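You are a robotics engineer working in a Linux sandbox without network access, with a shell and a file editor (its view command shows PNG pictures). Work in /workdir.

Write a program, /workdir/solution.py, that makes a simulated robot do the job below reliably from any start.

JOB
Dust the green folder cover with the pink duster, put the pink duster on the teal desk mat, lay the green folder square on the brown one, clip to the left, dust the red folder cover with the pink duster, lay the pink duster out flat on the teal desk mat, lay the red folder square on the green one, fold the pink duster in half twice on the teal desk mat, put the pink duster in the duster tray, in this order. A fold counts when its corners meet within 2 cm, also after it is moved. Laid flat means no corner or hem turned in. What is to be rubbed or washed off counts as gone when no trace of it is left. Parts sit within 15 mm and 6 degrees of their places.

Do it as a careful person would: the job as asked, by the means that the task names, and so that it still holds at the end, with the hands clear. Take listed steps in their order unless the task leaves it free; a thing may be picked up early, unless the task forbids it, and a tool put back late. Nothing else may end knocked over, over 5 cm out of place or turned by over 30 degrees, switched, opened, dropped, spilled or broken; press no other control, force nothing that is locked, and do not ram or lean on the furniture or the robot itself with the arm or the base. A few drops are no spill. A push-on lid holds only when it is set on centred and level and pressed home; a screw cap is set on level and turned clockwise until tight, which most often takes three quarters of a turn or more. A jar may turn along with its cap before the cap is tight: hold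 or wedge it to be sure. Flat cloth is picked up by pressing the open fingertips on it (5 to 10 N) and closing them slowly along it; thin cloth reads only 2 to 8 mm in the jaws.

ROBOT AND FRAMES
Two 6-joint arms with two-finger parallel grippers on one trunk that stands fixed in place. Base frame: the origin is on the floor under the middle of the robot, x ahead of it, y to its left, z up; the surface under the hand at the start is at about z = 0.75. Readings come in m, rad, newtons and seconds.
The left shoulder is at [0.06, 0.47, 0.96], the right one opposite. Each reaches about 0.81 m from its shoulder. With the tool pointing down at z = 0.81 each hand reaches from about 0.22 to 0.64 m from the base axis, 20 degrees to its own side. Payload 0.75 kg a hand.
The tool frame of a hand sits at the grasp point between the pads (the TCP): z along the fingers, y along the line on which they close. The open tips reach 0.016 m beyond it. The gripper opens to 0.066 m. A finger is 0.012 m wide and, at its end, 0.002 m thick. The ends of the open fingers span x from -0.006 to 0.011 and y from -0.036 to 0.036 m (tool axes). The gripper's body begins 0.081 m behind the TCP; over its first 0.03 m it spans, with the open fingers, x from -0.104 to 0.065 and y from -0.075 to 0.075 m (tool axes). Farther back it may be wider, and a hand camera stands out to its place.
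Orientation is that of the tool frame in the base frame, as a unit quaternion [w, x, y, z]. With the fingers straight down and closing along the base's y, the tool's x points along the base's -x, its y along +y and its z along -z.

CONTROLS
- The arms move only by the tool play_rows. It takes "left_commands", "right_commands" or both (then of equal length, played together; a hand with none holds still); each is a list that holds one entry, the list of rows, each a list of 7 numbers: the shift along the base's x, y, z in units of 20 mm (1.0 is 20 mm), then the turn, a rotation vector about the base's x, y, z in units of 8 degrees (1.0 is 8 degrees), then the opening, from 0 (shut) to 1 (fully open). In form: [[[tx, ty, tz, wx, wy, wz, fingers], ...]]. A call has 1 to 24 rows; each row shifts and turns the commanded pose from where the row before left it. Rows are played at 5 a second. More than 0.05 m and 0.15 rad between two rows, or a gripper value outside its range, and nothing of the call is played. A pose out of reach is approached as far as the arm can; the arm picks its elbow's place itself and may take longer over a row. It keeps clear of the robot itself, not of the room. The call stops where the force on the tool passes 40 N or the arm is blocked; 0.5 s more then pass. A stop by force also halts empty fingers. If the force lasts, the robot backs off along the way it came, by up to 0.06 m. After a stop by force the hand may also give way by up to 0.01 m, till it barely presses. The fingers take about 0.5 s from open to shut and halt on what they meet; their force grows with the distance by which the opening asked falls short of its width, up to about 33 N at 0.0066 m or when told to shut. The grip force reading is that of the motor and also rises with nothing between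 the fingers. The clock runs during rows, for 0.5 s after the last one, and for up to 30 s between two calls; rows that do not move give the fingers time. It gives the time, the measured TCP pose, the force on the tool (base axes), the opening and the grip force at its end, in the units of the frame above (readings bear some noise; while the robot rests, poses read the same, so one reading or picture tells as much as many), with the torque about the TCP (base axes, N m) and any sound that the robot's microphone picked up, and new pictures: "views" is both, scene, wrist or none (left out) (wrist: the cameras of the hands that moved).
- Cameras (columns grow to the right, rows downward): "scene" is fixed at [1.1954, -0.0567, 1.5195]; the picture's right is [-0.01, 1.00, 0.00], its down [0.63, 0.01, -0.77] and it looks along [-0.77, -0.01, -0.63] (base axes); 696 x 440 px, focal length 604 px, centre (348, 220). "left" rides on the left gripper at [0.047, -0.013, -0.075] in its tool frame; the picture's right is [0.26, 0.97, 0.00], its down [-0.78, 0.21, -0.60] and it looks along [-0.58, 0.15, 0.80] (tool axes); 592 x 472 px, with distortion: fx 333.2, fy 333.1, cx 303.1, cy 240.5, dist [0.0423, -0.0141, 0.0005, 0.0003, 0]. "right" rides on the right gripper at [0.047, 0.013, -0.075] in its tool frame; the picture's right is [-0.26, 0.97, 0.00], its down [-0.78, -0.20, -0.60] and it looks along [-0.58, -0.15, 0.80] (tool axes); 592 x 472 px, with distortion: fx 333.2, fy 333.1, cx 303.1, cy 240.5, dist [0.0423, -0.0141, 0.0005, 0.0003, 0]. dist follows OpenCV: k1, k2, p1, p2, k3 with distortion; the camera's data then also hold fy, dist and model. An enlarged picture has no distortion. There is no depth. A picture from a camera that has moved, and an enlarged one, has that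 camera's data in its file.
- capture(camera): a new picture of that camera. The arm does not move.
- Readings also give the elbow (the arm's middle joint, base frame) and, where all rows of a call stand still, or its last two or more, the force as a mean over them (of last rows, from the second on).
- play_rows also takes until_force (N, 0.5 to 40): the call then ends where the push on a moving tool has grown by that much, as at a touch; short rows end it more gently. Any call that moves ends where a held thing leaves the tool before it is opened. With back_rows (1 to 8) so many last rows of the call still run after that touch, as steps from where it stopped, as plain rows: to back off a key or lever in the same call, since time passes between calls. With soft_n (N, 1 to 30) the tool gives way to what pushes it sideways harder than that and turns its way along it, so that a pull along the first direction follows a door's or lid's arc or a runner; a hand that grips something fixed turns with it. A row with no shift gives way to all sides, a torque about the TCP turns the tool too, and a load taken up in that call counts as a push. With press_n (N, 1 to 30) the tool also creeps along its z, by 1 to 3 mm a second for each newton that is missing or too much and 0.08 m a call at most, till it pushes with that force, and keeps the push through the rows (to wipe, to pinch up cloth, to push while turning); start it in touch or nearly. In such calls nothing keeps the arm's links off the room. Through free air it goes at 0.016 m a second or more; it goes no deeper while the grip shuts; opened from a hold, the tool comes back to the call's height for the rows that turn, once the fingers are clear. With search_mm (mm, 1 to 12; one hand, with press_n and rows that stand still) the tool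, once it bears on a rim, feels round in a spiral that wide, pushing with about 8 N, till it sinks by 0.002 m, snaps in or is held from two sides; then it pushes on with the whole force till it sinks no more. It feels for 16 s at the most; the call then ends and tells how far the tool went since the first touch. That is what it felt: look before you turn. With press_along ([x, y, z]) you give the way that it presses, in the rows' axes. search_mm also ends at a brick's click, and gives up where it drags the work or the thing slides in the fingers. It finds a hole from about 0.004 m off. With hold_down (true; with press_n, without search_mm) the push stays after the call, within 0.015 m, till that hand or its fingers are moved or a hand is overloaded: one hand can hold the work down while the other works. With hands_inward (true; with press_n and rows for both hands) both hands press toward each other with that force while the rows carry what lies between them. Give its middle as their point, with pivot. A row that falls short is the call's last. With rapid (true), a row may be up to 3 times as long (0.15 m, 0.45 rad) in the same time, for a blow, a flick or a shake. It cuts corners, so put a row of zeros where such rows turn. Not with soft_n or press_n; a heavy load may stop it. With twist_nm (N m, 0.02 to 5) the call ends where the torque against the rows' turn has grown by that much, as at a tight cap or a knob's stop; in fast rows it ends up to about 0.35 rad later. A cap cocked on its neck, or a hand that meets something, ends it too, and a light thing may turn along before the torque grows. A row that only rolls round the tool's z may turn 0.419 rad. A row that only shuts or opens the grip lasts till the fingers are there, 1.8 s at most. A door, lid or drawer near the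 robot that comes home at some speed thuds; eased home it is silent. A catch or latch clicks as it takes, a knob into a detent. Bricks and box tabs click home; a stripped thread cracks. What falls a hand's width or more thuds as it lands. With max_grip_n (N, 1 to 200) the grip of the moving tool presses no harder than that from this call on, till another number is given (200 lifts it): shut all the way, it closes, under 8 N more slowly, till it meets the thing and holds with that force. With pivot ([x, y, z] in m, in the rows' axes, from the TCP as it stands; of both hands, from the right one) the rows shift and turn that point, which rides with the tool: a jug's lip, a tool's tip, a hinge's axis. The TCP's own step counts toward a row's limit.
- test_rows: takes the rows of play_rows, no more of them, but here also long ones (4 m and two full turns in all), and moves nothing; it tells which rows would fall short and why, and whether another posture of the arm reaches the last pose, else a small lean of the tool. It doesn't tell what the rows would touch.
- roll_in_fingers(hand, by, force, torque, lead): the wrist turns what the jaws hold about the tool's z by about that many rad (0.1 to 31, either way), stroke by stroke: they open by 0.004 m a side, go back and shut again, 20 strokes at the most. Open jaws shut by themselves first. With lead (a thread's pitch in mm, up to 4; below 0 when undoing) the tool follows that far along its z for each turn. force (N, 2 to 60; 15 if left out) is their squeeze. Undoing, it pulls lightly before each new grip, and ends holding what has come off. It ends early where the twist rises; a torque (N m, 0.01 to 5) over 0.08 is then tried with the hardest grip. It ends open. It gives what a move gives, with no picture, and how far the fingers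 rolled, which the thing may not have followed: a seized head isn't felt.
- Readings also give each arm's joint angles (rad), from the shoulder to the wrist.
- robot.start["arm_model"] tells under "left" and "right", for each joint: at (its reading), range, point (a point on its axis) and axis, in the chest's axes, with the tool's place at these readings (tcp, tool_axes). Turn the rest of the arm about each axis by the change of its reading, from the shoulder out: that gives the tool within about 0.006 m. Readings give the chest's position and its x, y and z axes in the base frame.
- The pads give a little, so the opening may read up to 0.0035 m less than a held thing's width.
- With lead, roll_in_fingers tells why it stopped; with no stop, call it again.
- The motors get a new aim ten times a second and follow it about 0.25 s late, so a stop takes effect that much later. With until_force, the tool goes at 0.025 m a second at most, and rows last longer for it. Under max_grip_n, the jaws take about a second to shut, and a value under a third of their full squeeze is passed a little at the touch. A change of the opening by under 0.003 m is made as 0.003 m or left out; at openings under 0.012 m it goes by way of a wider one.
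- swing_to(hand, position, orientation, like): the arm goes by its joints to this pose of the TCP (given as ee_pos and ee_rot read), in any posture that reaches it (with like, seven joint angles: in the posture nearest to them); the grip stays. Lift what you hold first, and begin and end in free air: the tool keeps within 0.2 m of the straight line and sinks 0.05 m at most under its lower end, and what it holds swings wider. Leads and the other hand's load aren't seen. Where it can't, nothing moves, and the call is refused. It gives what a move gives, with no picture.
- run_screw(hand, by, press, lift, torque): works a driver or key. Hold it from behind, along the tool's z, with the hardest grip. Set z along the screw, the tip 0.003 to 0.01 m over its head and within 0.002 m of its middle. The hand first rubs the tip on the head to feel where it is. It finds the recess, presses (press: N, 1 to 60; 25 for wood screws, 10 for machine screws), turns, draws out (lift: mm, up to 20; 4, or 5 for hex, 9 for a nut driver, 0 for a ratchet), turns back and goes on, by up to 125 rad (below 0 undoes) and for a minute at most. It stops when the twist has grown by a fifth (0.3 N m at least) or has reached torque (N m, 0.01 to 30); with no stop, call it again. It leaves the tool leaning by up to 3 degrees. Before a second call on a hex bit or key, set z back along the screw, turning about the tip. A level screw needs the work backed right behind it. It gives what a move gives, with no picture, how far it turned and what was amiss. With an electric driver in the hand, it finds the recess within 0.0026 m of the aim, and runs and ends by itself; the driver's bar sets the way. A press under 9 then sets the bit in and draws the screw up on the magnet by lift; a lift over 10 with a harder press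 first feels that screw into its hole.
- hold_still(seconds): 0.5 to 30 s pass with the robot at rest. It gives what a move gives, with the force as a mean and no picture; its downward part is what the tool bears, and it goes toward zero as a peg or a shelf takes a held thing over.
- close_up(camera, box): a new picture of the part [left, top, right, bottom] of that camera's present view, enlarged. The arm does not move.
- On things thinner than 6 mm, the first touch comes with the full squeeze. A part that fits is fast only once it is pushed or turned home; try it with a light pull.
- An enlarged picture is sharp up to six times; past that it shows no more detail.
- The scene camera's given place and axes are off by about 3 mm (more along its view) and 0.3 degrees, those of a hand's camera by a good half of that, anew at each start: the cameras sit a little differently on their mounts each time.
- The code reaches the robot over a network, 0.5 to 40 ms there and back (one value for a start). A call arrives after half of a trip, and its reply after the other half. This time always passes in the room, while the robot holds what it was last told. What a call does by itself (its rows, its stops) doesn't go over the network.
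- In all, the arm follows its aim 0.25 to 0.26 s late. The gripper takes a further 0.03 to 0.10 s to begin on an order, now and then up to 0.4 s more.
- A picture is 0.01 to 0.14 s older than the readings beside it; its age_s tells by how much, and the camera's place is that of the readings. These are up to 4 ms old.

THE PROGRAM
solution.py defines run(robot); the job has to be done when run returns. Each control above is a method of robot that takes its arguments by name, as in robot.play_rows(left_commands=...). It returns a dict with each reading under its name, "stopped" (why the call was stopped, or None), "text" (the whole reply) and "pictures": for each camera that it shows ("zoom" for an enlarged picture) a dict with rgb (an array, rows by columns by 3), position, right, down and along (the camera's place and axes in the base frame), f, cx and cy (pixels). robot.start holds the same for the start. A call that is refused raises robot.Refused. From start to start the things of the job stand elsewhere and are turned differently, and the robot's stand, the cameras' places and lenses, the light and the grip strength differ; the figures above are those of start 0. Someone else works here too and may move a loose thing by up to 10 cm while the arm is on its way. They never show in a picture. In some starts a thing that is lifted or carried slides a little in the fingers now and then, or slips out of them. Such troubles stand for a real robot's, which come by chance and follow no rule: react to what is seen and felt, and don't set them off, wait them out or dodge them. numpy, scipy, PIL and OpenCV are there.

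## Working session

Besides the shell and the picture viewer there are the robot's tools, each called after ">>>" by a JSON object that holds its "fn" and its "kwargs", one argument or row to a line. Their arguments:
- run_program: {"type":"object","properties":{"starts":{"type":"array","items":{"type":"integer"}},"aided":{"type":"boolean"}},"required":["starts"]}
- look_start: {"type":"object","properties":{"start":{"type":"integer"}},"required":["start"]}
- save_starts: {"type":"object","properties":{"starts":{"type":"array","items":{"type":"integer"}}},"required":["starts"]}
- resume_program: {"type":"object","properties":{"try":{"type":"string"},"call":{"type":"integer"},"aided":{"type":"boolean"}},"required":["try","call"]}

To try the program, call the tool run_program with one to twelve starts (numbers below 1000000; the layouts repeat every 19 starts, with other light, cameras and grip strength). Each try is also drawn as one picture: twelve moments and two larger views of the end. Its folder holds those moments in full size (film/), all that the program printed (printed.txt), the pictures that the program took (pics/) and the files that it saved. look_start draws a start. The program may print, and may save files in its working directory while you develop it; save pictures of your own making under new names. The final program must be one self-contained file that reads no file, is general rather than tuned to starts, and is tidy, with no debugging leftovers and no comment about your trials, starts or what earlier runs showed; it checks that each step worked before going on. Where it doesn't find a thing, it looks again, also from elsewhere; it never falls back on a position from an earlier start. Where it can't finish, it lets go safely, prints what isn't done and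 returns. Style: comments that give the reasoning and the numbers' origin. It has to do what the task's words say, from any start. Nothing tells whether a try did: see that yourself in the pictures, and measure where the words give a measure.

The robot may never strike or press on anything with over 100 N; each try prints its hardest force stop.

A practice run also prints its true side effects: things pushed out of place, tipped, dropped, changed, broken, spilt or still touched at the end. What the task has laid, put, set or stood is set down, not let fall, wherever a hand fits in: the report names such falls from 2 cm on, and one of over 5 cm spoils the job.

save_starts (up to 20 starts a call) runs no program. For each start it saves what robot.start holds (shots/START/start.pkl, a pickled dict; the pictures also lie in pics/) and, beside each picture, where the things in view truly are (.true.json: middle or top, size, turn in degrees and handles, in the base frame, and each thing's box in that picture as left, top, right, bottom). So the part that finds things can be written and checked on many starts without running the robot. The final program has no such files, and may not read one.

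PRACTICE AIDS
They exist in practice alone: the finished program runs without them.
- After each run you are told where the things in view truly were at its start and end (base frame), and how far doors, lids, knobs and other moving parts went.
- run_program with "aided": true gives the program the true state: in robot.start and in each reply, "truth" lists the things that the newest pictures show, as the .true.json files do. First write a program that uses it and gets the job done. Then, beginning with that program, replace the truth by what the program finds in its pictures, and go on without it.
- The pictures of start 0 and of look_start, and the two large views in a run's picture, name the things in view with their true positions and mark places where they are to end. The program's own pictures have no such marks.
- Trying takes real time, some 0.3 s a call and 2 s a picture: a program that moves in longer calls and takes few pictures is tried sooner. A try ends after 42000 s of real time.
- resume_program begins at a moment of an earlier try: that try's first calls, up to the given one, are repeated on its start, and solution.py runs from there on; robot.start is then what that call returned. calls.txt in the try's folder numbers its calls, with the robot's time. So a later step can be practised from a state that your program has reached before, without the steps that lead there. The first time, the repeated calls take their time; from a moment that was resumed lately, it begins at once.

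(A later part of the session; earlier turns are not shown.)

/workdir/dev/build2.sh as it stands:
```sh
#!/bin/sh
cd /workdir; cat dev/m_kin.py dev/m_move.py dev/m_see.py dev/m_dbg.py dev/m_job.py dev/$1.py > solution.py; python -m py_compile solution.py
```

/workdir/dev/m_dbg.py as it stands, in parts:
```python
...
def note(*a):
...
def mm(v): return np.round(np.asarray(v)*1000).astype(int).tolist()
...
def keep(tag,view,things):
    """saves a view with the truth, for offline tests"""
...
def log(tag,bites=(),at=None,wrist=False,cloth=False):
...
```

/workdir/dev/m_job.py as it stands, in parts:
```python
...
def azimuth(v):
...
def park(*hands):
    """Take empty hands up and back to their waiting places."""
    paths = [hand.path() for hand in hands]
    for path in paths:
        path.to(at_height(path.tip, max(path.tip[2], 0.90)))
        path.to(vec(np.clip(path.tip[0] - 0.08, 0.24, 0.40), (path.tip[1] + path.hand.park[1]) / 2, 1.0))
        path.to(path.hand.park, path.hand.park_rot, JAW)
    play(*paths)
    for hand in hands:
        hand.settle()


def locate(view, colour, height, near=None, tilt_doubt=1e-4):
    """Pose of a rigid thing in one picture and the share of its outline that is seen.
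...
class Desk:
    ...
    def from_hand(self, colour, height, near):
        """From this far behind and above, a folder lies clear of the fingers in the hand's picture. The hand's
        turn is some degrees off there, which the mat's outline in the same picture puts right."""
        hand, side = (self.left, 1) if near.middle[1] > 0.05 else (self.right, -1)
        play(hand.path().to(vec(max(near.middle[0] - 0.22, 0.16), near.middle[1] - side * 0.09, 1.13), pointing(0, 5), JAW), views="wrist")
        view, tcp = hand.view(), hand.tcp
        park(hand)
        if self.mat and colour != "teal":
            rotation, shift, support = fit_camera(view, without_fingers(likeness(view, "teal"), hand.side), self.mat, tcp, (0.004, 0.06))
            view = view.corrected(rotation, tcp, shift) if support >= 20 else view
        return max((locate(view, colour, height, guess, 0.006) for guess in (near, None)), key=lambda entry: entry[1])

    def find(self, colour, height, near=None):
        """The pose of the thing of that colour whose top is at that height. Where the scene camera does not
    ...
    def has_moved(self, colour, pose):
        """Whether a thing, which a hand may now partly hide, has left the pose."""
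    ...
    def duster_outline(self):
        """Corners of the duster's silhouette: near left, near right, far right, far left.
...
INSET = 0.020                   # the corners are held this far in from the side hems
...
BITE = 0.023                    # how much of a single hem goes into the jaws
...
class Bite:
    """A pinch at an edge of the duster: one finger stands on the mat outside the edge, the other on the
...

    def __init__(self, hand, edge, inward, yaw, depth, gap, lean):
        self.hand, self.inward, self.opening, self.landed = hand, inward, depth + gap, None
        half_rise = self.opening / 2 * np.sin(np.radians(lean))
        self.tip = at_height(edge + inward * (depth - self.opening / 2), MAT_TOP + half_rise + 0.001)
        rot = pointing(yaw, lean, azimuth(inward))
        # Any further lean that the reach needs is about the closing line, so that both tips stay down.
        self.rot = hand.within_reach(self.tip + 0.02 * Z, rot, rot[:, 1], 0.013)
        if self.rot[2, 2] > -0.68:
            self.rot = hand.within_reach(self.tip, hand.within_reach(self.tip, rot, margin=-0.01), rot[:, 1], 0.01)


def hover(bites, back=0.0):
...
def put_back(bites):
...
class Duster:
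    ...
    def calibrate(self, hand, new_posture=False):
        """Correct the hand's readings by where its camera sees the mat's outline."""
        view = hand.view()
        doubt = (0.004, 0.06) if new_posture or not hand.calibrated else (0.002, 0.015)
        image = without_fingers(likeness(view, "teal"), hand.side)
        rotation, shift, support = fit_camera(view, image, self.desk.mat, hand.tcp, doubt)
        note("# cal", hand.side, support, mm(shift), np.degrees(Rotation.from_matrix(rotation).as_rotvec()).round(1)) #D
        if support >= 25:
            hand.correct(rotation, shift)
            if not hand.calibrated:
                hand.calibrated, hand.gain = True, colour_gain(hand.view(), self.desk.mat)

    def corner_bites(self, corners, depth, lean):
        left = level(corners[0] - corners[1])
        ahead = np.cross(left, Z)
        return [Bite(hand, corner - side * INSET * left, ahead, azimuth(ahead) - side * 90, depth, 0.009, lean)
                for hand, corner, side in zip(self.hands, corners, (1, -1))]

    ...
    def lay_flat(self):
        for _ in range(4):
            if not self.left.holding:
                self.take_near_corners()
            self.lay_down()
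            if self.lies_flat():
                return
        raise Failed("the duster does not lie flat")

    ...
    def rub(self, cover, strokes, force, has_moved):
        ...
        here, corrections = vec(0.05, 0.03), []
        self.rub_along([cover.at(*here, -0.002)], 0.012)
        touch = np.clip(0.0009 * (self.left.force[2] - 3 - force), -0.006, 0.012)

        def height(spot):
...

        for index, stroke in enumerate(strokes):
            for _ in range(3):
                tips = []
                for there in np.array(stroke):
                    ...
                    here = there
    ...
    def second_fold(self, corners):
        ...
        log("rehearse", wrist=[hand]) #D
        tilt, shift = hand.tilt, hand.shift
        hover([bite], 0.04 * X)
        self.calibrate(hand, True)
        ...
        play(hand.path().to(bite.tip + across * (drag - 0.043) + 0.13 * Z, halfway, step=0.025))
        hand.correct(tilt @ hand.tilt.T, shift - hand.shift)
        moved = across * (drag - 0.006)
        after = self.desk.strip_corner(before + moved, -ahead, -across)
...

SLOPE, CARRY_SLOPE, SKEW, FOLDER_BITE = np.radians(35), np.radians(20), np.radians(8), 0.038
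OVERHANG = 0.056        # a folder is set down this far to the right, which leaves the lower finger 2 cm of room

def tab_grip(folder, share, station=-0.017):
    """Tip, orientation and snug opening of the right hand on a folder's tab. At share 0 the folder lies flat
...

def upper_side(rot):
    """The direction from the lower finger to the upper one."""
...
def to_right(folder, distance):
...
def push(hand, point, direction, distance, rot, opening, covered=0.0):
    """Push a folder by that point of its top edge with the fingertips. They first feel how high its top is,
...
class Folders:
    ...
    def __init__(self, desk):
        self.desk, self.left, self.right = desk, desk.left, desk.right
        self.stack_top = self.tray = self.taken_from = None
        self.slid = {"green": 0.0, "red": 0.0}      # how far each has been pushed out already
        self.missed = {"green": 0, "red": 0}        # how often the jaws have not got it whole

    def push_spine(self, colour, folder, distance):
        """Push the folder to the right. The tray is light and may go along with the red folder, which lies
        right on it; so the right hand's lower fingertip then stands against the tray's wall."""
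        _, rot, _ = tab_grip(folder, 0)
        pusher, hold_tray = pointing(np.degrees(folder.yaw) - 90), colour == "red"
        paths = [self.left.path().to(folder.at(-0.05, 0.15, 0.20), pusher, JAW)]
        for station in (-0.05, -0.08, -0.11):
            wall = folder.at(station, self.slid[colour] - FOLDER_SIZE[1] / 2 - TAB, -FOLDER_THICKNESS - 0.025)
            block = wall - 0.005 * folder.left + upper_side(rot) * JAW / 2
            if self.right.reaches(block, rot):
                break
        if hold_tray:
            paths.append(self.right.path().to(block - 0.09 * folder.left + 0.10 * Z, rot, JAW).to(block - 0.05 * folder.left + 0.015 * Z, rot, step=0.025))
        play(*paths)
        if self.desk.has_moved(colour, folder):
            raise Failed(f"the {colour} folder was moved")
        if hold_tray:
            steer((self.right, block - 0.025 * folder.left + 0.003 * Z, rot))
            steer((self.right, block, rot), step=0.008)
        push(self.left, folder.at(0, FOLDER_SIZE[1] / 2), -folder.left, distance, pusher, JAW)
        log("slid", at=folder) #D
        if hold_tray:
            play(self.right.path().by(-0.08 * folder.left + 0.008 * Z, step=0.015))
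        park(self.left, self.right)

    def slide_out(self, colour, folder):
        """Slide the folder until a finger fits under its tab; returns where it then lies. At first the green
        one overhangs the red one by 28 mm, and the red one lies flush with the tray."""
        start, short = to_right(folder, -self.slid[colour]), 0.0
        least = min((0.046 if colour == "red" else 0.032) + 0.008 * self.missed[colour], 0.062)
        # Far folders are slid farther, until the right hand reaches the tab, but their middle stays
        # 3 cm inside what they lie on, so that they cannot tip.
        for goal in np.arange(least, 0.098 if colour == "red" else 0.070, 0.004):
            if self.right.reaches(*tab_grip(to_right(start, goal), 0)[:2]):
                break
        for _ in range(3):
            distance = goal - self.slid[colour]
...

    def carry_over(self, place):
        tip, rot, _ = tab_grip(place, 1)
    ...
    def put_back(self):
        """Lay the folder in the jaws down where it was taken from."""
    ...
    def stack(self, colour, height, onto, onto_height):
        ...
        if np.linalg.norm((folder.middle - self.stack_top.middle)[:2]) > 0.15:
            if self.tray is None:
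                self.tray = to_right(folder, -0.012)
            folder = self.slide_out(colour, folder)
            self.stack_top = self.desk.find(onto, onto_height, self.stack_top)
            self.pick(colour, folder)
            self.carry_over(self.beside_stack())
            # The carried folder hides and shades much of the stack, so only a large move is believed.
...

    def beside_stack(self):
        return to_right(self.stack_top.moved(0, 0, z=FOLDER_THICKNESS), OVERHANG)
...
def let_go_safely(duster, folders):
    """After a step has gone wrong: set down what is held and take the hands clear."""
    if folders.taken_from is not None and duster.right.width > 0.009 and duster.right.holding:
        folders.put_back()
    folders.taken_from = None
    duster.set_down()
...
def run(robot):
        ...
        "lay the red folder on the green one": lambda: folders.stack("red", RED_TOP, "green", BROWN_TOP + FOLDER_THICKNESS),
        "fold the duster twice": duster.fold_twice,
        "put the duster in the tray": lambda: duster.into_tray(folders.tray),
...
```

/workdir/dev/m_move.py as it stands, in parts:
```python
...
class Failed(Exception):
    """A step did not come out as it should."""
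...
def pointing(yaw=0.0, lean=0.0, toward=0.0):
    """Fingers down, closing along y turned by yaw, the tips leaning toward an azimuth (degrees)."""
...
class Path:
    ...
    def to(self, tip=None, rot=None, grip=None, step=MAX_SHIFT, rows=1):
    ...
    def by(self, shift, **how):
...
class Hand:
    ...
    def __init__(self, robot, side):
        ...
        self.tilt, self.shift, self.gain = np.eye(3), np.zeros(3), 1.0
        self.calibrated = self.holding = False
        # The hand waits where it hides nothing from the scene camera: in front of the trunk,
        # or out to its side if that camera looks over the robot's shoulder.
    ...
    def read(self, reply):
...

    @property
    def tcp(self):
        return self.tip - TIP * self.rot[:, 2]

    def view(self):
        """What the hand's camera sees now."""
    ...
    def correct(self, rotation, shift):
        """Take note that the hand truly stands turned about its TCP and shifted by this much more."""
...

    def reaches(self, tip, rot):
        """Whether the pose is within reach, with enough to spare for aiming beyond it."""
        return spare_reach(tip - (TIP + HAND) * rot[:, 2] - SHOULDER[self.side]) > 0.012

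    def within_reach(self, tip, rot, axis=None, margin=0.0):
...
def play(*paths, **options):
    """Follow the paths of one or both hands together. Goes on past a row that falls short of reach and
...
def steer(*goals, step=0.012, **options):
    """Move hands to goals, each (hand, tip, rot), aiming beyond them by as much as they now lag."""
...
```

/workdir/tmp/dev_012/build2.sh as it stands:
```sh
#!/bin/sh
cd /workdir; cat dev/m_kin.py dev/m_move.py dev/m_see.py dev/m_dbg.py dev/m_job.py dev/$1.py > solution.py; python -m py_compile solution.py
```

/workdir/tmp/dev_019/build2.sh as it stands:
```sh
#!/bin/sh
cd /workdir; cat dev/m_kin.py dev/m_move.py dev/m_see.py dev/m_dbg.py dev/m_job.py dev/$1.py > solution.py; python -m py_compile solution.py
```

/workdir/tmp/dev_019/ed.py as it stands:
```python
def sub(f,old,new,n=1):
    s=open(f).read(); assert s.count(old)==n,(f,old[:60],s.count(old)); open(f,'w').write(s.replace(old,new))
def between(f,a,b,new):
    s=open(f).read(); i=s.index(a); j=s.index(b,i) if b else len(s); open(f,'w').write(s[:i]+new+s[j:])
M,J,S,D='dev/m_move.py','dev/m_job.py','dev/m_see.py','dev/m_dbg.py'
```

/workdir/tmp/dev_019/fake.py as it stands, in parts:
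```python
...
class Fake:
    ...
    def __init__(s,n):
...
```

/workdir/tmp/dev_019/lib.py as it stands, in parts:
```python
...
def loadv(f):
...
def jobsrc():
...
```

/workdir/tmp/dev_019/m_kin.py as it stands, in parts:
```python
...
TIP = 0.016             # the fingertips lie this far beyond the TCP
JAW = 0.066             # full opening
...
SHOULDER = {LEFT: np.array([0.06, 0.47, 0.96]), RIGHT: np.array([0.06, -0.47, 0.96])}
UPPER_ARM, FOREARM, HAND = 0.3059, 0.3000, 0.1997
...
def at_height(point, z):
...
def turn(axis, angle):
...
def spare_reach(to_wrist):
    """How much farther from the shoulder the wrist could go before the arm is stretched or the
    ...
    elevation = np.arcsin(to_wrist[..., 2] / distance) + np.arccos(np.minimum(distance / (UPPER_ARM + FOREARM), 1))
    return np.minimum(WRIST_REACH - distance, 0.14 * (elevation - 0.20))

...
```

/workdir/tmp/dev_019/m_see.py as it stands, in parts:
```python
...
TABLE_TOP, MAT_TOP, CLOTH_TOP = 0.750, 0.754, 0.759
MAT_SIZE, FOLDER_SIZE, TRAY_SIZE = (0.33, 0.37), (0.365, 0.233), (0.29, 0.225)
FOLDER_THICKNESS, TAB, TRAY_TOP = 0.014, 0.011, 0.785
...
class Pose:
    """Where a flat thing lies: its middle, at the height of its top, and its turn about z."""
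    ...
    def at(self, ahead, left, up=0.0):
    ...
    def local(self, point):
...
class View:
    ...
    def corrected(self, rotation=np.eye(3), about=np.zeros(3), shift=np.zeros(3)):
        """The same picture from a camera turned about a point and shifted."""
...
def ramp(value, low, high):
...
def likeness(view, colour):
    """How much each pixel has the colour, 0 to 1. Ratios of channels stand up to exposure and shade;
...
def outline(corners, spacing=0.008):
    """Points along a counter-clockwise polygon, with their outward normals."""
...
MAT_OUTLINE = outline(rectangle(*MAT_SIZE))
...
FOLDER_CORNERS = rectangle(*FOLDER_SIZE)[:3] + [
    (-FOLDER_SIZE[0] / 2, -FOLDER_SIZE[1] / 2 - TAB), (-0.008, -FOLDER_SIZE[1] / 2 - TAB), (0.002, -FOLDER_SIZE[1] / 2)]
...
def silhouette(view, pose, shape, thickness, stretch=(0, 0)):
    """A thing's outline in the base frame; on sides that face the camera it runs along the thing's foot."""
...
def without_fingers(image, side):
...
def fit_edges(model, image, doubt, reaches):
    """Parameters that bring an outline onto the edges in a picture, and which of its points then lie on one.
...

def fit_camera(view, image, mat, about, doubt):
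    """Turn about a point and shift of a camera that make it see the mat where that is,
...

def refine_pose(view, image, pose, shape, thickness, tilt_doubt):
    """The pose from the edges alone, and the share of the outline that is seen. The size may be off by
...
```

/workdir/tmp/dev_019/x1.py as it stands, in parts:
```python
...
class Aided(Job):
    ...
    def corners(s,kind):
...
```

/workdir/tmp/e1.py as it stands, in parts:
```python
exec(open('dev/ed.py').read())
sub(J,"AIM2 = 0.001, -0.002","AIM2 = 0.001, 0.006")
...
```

```bash
cd /workdir && cat > tmp/e2.py <<'EOF'
exec(open('dev/ed.py').read())
K='dev/m_kin.py'
sub(K,"0.14 * (elevation - 0.20))","0.14 * (elevation - 0.17))")
# bearings
sub(M,'''        self.calibrated = self.holding = False
''','''        self.upright = self.bearings        # as last found with the fingers down
        self.calibrated = self.holding = False
''')
sub(M,'''    def view(self):''','''    @property
    def bearings(self):
        return self.tilt, self.shift

    def view(self):''')
sub(M,'''    def reaches(self, tip, rot):
        """Whether the pose is within reach, with enough to spare for aiming beyond it."""
        return spare_reach(tip - (TIP + HAND) * rot[:, 2] - SHOULDER[self.side]) > 0.012
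''','''    def go_by(self, bearings):
        """Take up corrections that were found earlier."""
        tilt, shift = bearings
        self.correct(tilt @ self.tilt.T, shift - self.shift)

    def reaches(self, tip, rot):
        """Whether the pose is within reach, with enough to spare for aiming beyond it."""
        return spare_reach(tip - (TIP + HAND) * rot[:, 2] - SHOULDER[self.side]) > 0.010
''')
sub(J,'''    paths = [hand.path() for hand in hands]
    for path in paths:
        path.to(at_height(path.tip, max(path.tip[2], 0.90)))''','''    for hand in hands:
        hand.go_by(hand.upright)
    paths = [hand.path() for hand in hands]
    for path in paths:
        path.to(at_height(path.tip, max(path.tip[2], 0.90)))''')
sub(J,'''            hand.correct(rotation, shift)
            if not hand.calibrated:''','''            hand.correct(rotation, shift)
            hand.upright = hand.bearings
            if not hand.calibrated:''')
sub(J,"        tilt, shift = hand.tilt, hand.shift\n","        laying = hand.bearings\n")
sub(J,"        hand.correct(tilt @ hand.tilt.T, shift - hand.shift)\n","        hand.go_by(laying)\n")
# camera fit on any outline
between(S,"def fit_camera(","def refine_pose(",'''def fit_camera(view, image, pose, shape, thickness, about, doubt, reach=45):
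    """Turn about a point and shift of a camera that make it see a thing where that is,
    and the number of outline points that agree."""
    def model(change):
        return view.corrected(turn(change[3:], 1), about, change[:3]), *silhouette(view, pose, shape, thickness)

    change, found = fit_edges(model, image, np.repeat(doubt, 3), [r for r in (70, 45, 30, 16, 8, 5, 4) if r <= reach])
    return turn(change[3:], 1), change[:3], found.sum()


def fit_camera_to_mat(view, mat, about, doubt):
    return fit_camera(view, without_fingers(likeness(view, "teal"), view.hand), mat, MAT_OUTLINE, MAT_TOP - TABLE_TOP, about, doubt)


def fit_camera_to_folder(view, colour, folder, about, doubt, reach):
    """From close by and from the side, the lower cover shows beside the top one, but in its shade."""
    image = without_fingers(likeness(view, colour), view.hand)
    brightness = cv2.GaussianBlur(view.rgb, (0, 0), 0.8).max(-1)
    on_cover = brightness[np.nan_to_num(image) > 0.9]
    image = image * ramp(brightness / (np.percentile(on_cover, 70) if len(on_cover) else 128), 0.42, 0.66)
    return fit_camera(view, image, folder, outline(FOLDER_CORNERS, 0.003), 0.0, about, doubt, reach)


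''')
sub(J,'''fit_camera(view, without_fingers(likeness(view, "teal"), hand.side), self.mat, tcp, (0.004, 0.06))''','''fit_camera_to_mat(view, self.mat, tcp, (0.004, 0.06))''')
sub(J,'''        view = hand.view()
        doubt = (0.004, 0.06) if new_posture or not hand.calibrated else (0.002, 0.015)
        image = without_fingers(likeness(view, "teal"), hand.side)
        rotation, shift, support = fit_camera(view, image, self.desk.mat, hand.tcp, doubt)
''','''        doubt = (0.004, 0.06) if new_posture or not hand.calibrated else (0.002, 0.015)
        rotation, shift, support = fit_camera_to_mat(hand.view(), self.desk.mat, hand.tcp, doubt)
''')
# folders
between(J,"SLOPE, CARRY_SLOPE, SKEW, FOLDER_BITE","def tab_grip",'''SLOPE, CARRY_SLOPE, SKEW = np.radians(35), np.radians(20), np.radians(8)
FOLDER_BITE = 0.045     # a folder's weight prises a weak grip open unless it is some 35 mm deep in the jaws
OVERHANG = 0.062        # a folder is set down this far to the right, which leaves the lower finger 2 cm of room


''')
sub(J,"station=-0.017","station=-0.015")
between(J,"        self.stack_top = self.tray = self.taken_from = None","    def carry_over(",'''        self.stack_top = self.tray = self.taken_from = None
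        self.sloping = None                         # the right hand's bearings at a folder's tab
        self.slid = {"green": 0.0, "red": 0.0}      # how far each has been pushed out over what it lies on
        self.tray_drawn = False
        self.missed = {"green": 0, "red": 0}        # how often the jaws have not got it whole

    def push_spine(self, colour, folder, distance, hold_tray):
        """Push the folder to the right; returns where it then lies. The tray is light and goes along with
        the red folder, which lies right on it, unless the right hand's lower fingertip stands against its wall."""
        _, rot, _ = tab_grip(folder, 0)
        pusher = pointing(np.degrees(folder.yaw) - 90)
        paths = [self.left.path().to(folder.at(-0.05, 0.15, 0.20), pusher, JAW)]
        wall = folder.at(-0.04, self.slid[colour] - FOLDER_SIZE[1] / 2 - TAB, -FOLDER_THICKNESS - 0.025)
        block = wall - 0.005 * folder.left + upper_side(rot) * JAW / 2
        if hold_tray:
            self.right.go_by(self.sloping or self.right.upright)
            away = (0.05 + self.slid[colour]) * folder.left
            paths.append(self.right.path().to(block - away - 0.04 * folder.left + 0.10 * Z, rot, JAW).to(block - away + 0.015 * Z, rot, step=0.025))
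        play(*paths)
        if self.desk.has_moved(colour, folder):
            raise Failed(f"the {colour} folder was moved")
        if hold_tray:
            steer((self.right, block - 0.025 * folder.left + 0.003 * Z, rot))
            steer((self.right, block, rot), step=0.008)
        push(self.left, folder.at(0, FOLDER_SIZE[1] / 2), -folder.left, distance, pusher, JAW)
        log("slid", at=folder) #D
        if hold_tray:
            play(self.right.path().by(-0.08 * folder.left + 0.008 * Z, step=0.015))
        park(self.left, self.right)
        return self.desk.find(colour, folder.middle[2], to_right(folder, distance))

    def slide_out(self, colour, folder):
        """Slide the folder until a finger fits under its tab and the right hand reaches there; returns where it
        then lies. At first the green one overhangs the red one by 28 mm, and the red one lies flush with the tray."""
        goal = min((0.046 if colour == "red" else 0.032) + 0.006 * self.missed[colour], 0.058)
        for farther in np.arange(0, 0.051, 0.002):
            if self.right.reaches(*tab_grip(to_right(folder, goal - self.slid[colour] + farther), 0)[:2]):
                break
        if colour == "green":
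            # Its middle stays 3 cm inside the red one, so that it cannot tip.
            goal = min(goal + farther, 0.068)
        elif farther > 0.007 and not self.tray_drawn:
            # Pushed out farther, the red one would ride up the finger at the tray; so the tray first goes along.
            folder, self.tray_drawn = self.push_spine(colour, folder, farther, False), True
        short = 0.0
        for _ in range(3):
            distance = goal - self.slid[colour]
            if distance < 0.007:
                break
            was, folder = folder, self.push_spine(colour, folder, distance + short, colour == "red")
            gained = np.clip(-was.local(folder.middle)[1], 0, distance + 0.03)
            self.slid[colour] += gained
            short = np.clip(short + distance - gained, 0, 0.010)
        return folder

    def take_bearings(self, colour, folder, doubt, reach):
        """Correct the right hand's readings by where its camera sees the folder.
        Sloping, the hand is up to 3 cm from where it would be by its upright bearings."""
        hand = self.right
        rotation, shift, support = fit_camera_to_folder(hand.view(), colour, folder, hand.tcp, doubt, reach)
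        note("# bearings", support, mm(shift), np.degrees(Rotation.from_matrix(rotation).as_rotvec()).round(1)) #D
        keep("V1" if reach > 40 else "V2", hand.view(), dict(folder=folder.__dict__, colour=colour)) #D
        if support >= 80:
            hand.correct(rotation, shift)
            self.sloping = hand.bearings

    def pick(self, colour, folder):
        """Take the folder by its tab, deeper after each miss, and lift it."""
        hand, aim = self.right, to_right(folder, -0.003 * self.missed[colour])
        tip, rot, snug = tab_grip(aim, 0)
        back = -rot[:, 2]
        hand.go_by(self.sloping or hand.upright)
        play(hand.path().to(tip + 0.11 * back + 0.07 * Z, rot, snug + 0.015), views="wrist")
        if self.desk.has_moved(colour, folder):
            raise Failed(f"the {colour} folder was moved")
        self.take_bearings(colour, folder, (0.012, 0.06), 70)
        play(hand.path().to(tip + 0.11 * back, rot, step=0.025), views="wrist")
        self.take_bearings(colour, folder, (0.004, 0.015), 16)
        steer((hand, tip + 0.065 * back, rot), step=0.015)
        steer((hand, tip + 0.02 * back, rot), step=0.012)
        steer((hand, tip, rot), step=0.010)
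        log("tab", at=folder) #D
        path, lag = hand.path().to(grip=snug, rows=2), np.clip(hand.aim - hand.tip, -0.012, 0.012)
        for share in np.linspace(0, 1, 8)[1:]:
            tip, rot, snug = tab_grip(aim, share)
            path.to(tip + lag + 0.010 * Z, rot, snug - 0.004, step=0.015)
        self.taken_from = folder
        play(path.to(grip=0).to(rows=3), max_grip_n=200)
        log("raised", at=folder) #D
        if not 0.009 < hand.width < 0.020:
            self.missed[colour] += 1
            raise Failed(f"the {colour} folder is not in the jaws")
        hand.holding = True
        play(hand.path().by(0.055 * Z - 0.015 * folder.left, step=0.02))

''')
sub(J,'''            if self.tray is None:
                self.tray = to_right(folder, -0.012)
''','''            if self.tray is None:
                self.tray = to_right(folder, -0.012)
            # Only on the tray is there room for a finger beneath it.
            if self.dropped and folder.middle[1] < self.tray.middle[1] - 0.15:
                raise Failed(f"the {colour} folder has fallen where it cannot be picked up")
''')
sub(J,'''    def beside_stack(self):''','''    def replace_tray(self):
        """If the tray has gone along with the red folder, draw it back by its left wall."""
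        for _ in range(3):
            tray = self.desk.find("pale", TRAY_TOP, self.tray)
            off = tray.local(self.tray.middle)[1]
            log("tray", at=tray) #D
            if off < 0.025:
                return
            push(self.left, tray.at(0, TRAY_SIZE[1] / 2 - 0.004), tray.left, min(off, 0.06), pointing(np.degrees(tray.yaw) - 90), JAW)
            park(self.left)

    def beside_stack(self):''')
sub(J,"if self.dropped and folder.middle[1]","if self.dropped and folder.middle[1]")
sub(J,"        self.tray_drawn = False\n","        self.tray_drawn = self.dropped = False\n")
sub(J,'''    if folders.taken_from is not None and duster.right.width > 0.009 and duster.right.holding:
        folders.put_back()
''','''    if folders.taken_from is not None and duster.right.holding:
        if duster.right.width > 0.009:
            folders.put_back()
        else:
            folders.dropped = True
''')
sub(J,'''        "fold the duster twice":''','''        "put the tray back in its place": folders.replace_tray,
        "fold the duster twice":''')
sub(J,"        for _ in range(4):\n            note(\"###\"","        for _ in range(3):\n            note(\"###\"")
# near corners
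sub(J,"def __init__(self, hand, edge, inward, yaw, depth, gap, lean):","def __init__(self, hand, edge, inward, yaw, depth, gap, lean, roll=0.0):")
sub(J,"        rot = pointing(yaw, lean, azimuth(inward))\n","        rot = turn(inward, np.radians(roll)) @ pointing(yaw, lean, azimuth(inward))\n")
sub(J,'''        return [Bite(hand, corner - side * INSET * left, ahead, azimuth(ahead) - side * 90, depth, 0.009, lean)''','''        # With the tips nearer than 0.245 m the hands' bodies would meet; leaning apart gains 3.8 mm a degree.
        roll = np.clip((0.245 + 2 * INSET - np.linalg.norm(corners[0] - corners[1])) / 0.0038, 0, 30)
        return [Bite(hand, corner - side * INSET * left, ahead, azimuth(ahead) - side * 90, depth, 0.009, lean, -side * roll)''')
EOF
python tmp/e2.py && cat > dev/x5.py <<'EOF'


def choose(steps,duster,folders):
    steps={a:b for a,b in steps.items() if not a.startswith('dust') and a not in('put the duster on the mat','lay the duster out flat')}
    def cal():
        hover(duster.corner_bites(duster.desk.duster_outline()[0],BITE,9)); [duster.calibrate(h) for h in duster.hands]; park(*duster.hands)
    S=list(steps.items()); steps=dict(S[:2]+[('cal',cal)]+S[2:])
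    return steps
EOF
sh dev/build2.sh xf && python dev/fake.py 11 2>&1 | tail -22
cat > tmp/c3.py <<'EOF'
exec(open('/workdir/dev/lib.py').read()); jobsrc()
for d in sorted(glob.glob('runs/020_*')):
    for k,f1 in enumerate(sorted(glob.glob(d+'/v*_V1_right.png'))):
        v,D=loadv(f1); T=D['truth']; f=Pose(*T['folder']['middle'],T['folder']['yaw']); tip,rot,w=D['hands']['right']; col=T['colour']
        R,s,n=fit_camera_to_folder(v,col,f,tip-TIP*rot[:,2],(.012,.06),70)
        v,D2=loadv(sorted(glob.glob(d+'/v*_V2_right.png'))[k]); tip,rot,w=D2['hands']['right']; tcp=tip-TIP*rot[:,2]
        R2,s2,n2=fit_camera_to_folder(v.corrected(R,tcp,s),col,f,tcp+s,(.004,.015),16)
        print(d[-4:],col[0],n,(s*1000).round(),n2,(s2*1000).round(),end=' || ' if k==0 else '')
    print()
EOF
python tmp/c3.py
```

```text
  soft dust is left on the green cover
  soft the duster does not lie flat
  soft the green folder is not on the stack
  soft the red folder was not found
  soft the duster does not lie flat
  soft the red folder was not found
  soft the duster does not lie flat
  soft x
  soft x
Done.
11 t 1928
    ('l', 'into_tray', '[]') ([0.43, -0.17, 0.85], [-1.1, 1.1, 0.9, 0.8, 0.2, -1.7])
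    ('l', 'into_tray', '[1]') ([0.45, -0.2, 0.84], [-1.1, 1.2, 0.7, 1.8, 0.1, -2.8])
    ('l', 'into_tray', '[3]') ([0.45, -0.15, 0.83], [-1.0, 1.0, 1.1, 3.0, 0.3, 2.3])
2028 g 170 [ 25. -10.  -5.] 143 [3. 2. 7.] || 2028 r 147 [ 24. -13.  -1.] 133 [3. 2. 4.]
2030 g 155 [ 26. -22.   2.] 135 [-1.  1. -1.] || 2030 r 145 [ 25. -17.  -1.] 120 [-1.  0.  2.]
3007 g 168 [21.  3.  3.] 146 [ 3.  2. 10.] || 3007 r 159 [22.  1. 10.] 158 [2. 2. 7.]
3011 g 146 [ 6. -7. -8.] 133 [-5.  1.  0.] || 
4011 g 156 [ 5. -6. -2.] 147 [-2.  4.  1.] || 4011 r 153 [ 4. -6. -2.] 150 [-7.  1.  5.]
4016 g 173 [14.  3. -9.] 134 [-1.  3.  5.] || 4016 r 160 [14. -2. -0.] 83 [-3.  2.  3.]
4019 g 169 [ 10.  -5. -10.] 148 [-4.  3.  3.] || 4019 r 163 [ 9. -6. -6.] 146 [-4.  2.  2.]
4020 g 169 [9. 2. 1.] 146 [-5.  3. -5.] || 
4022 g 158 [12. -2. -6.] 152 [-2.  1.  4.] || 
4023 g 160 [29. -9. -3.] 143 [1. 1. 5.] || 4023 r 147 [ 30. -11.   2.] 134 [-0.  1.  2.]
4026 g 166 [ 10. -12.  -1.] 150 [-5.  3. -3.] || 4026 r 101 [ 16.  -4. -14.] 142 [-13.  -3.   8.]
4027 g 178 [13. -3. -6.] 139 [-1.  3.  3.] || 
```

```bash
cd /workdir && sh dev/build2.sh x5
```

```text
(no output)
```

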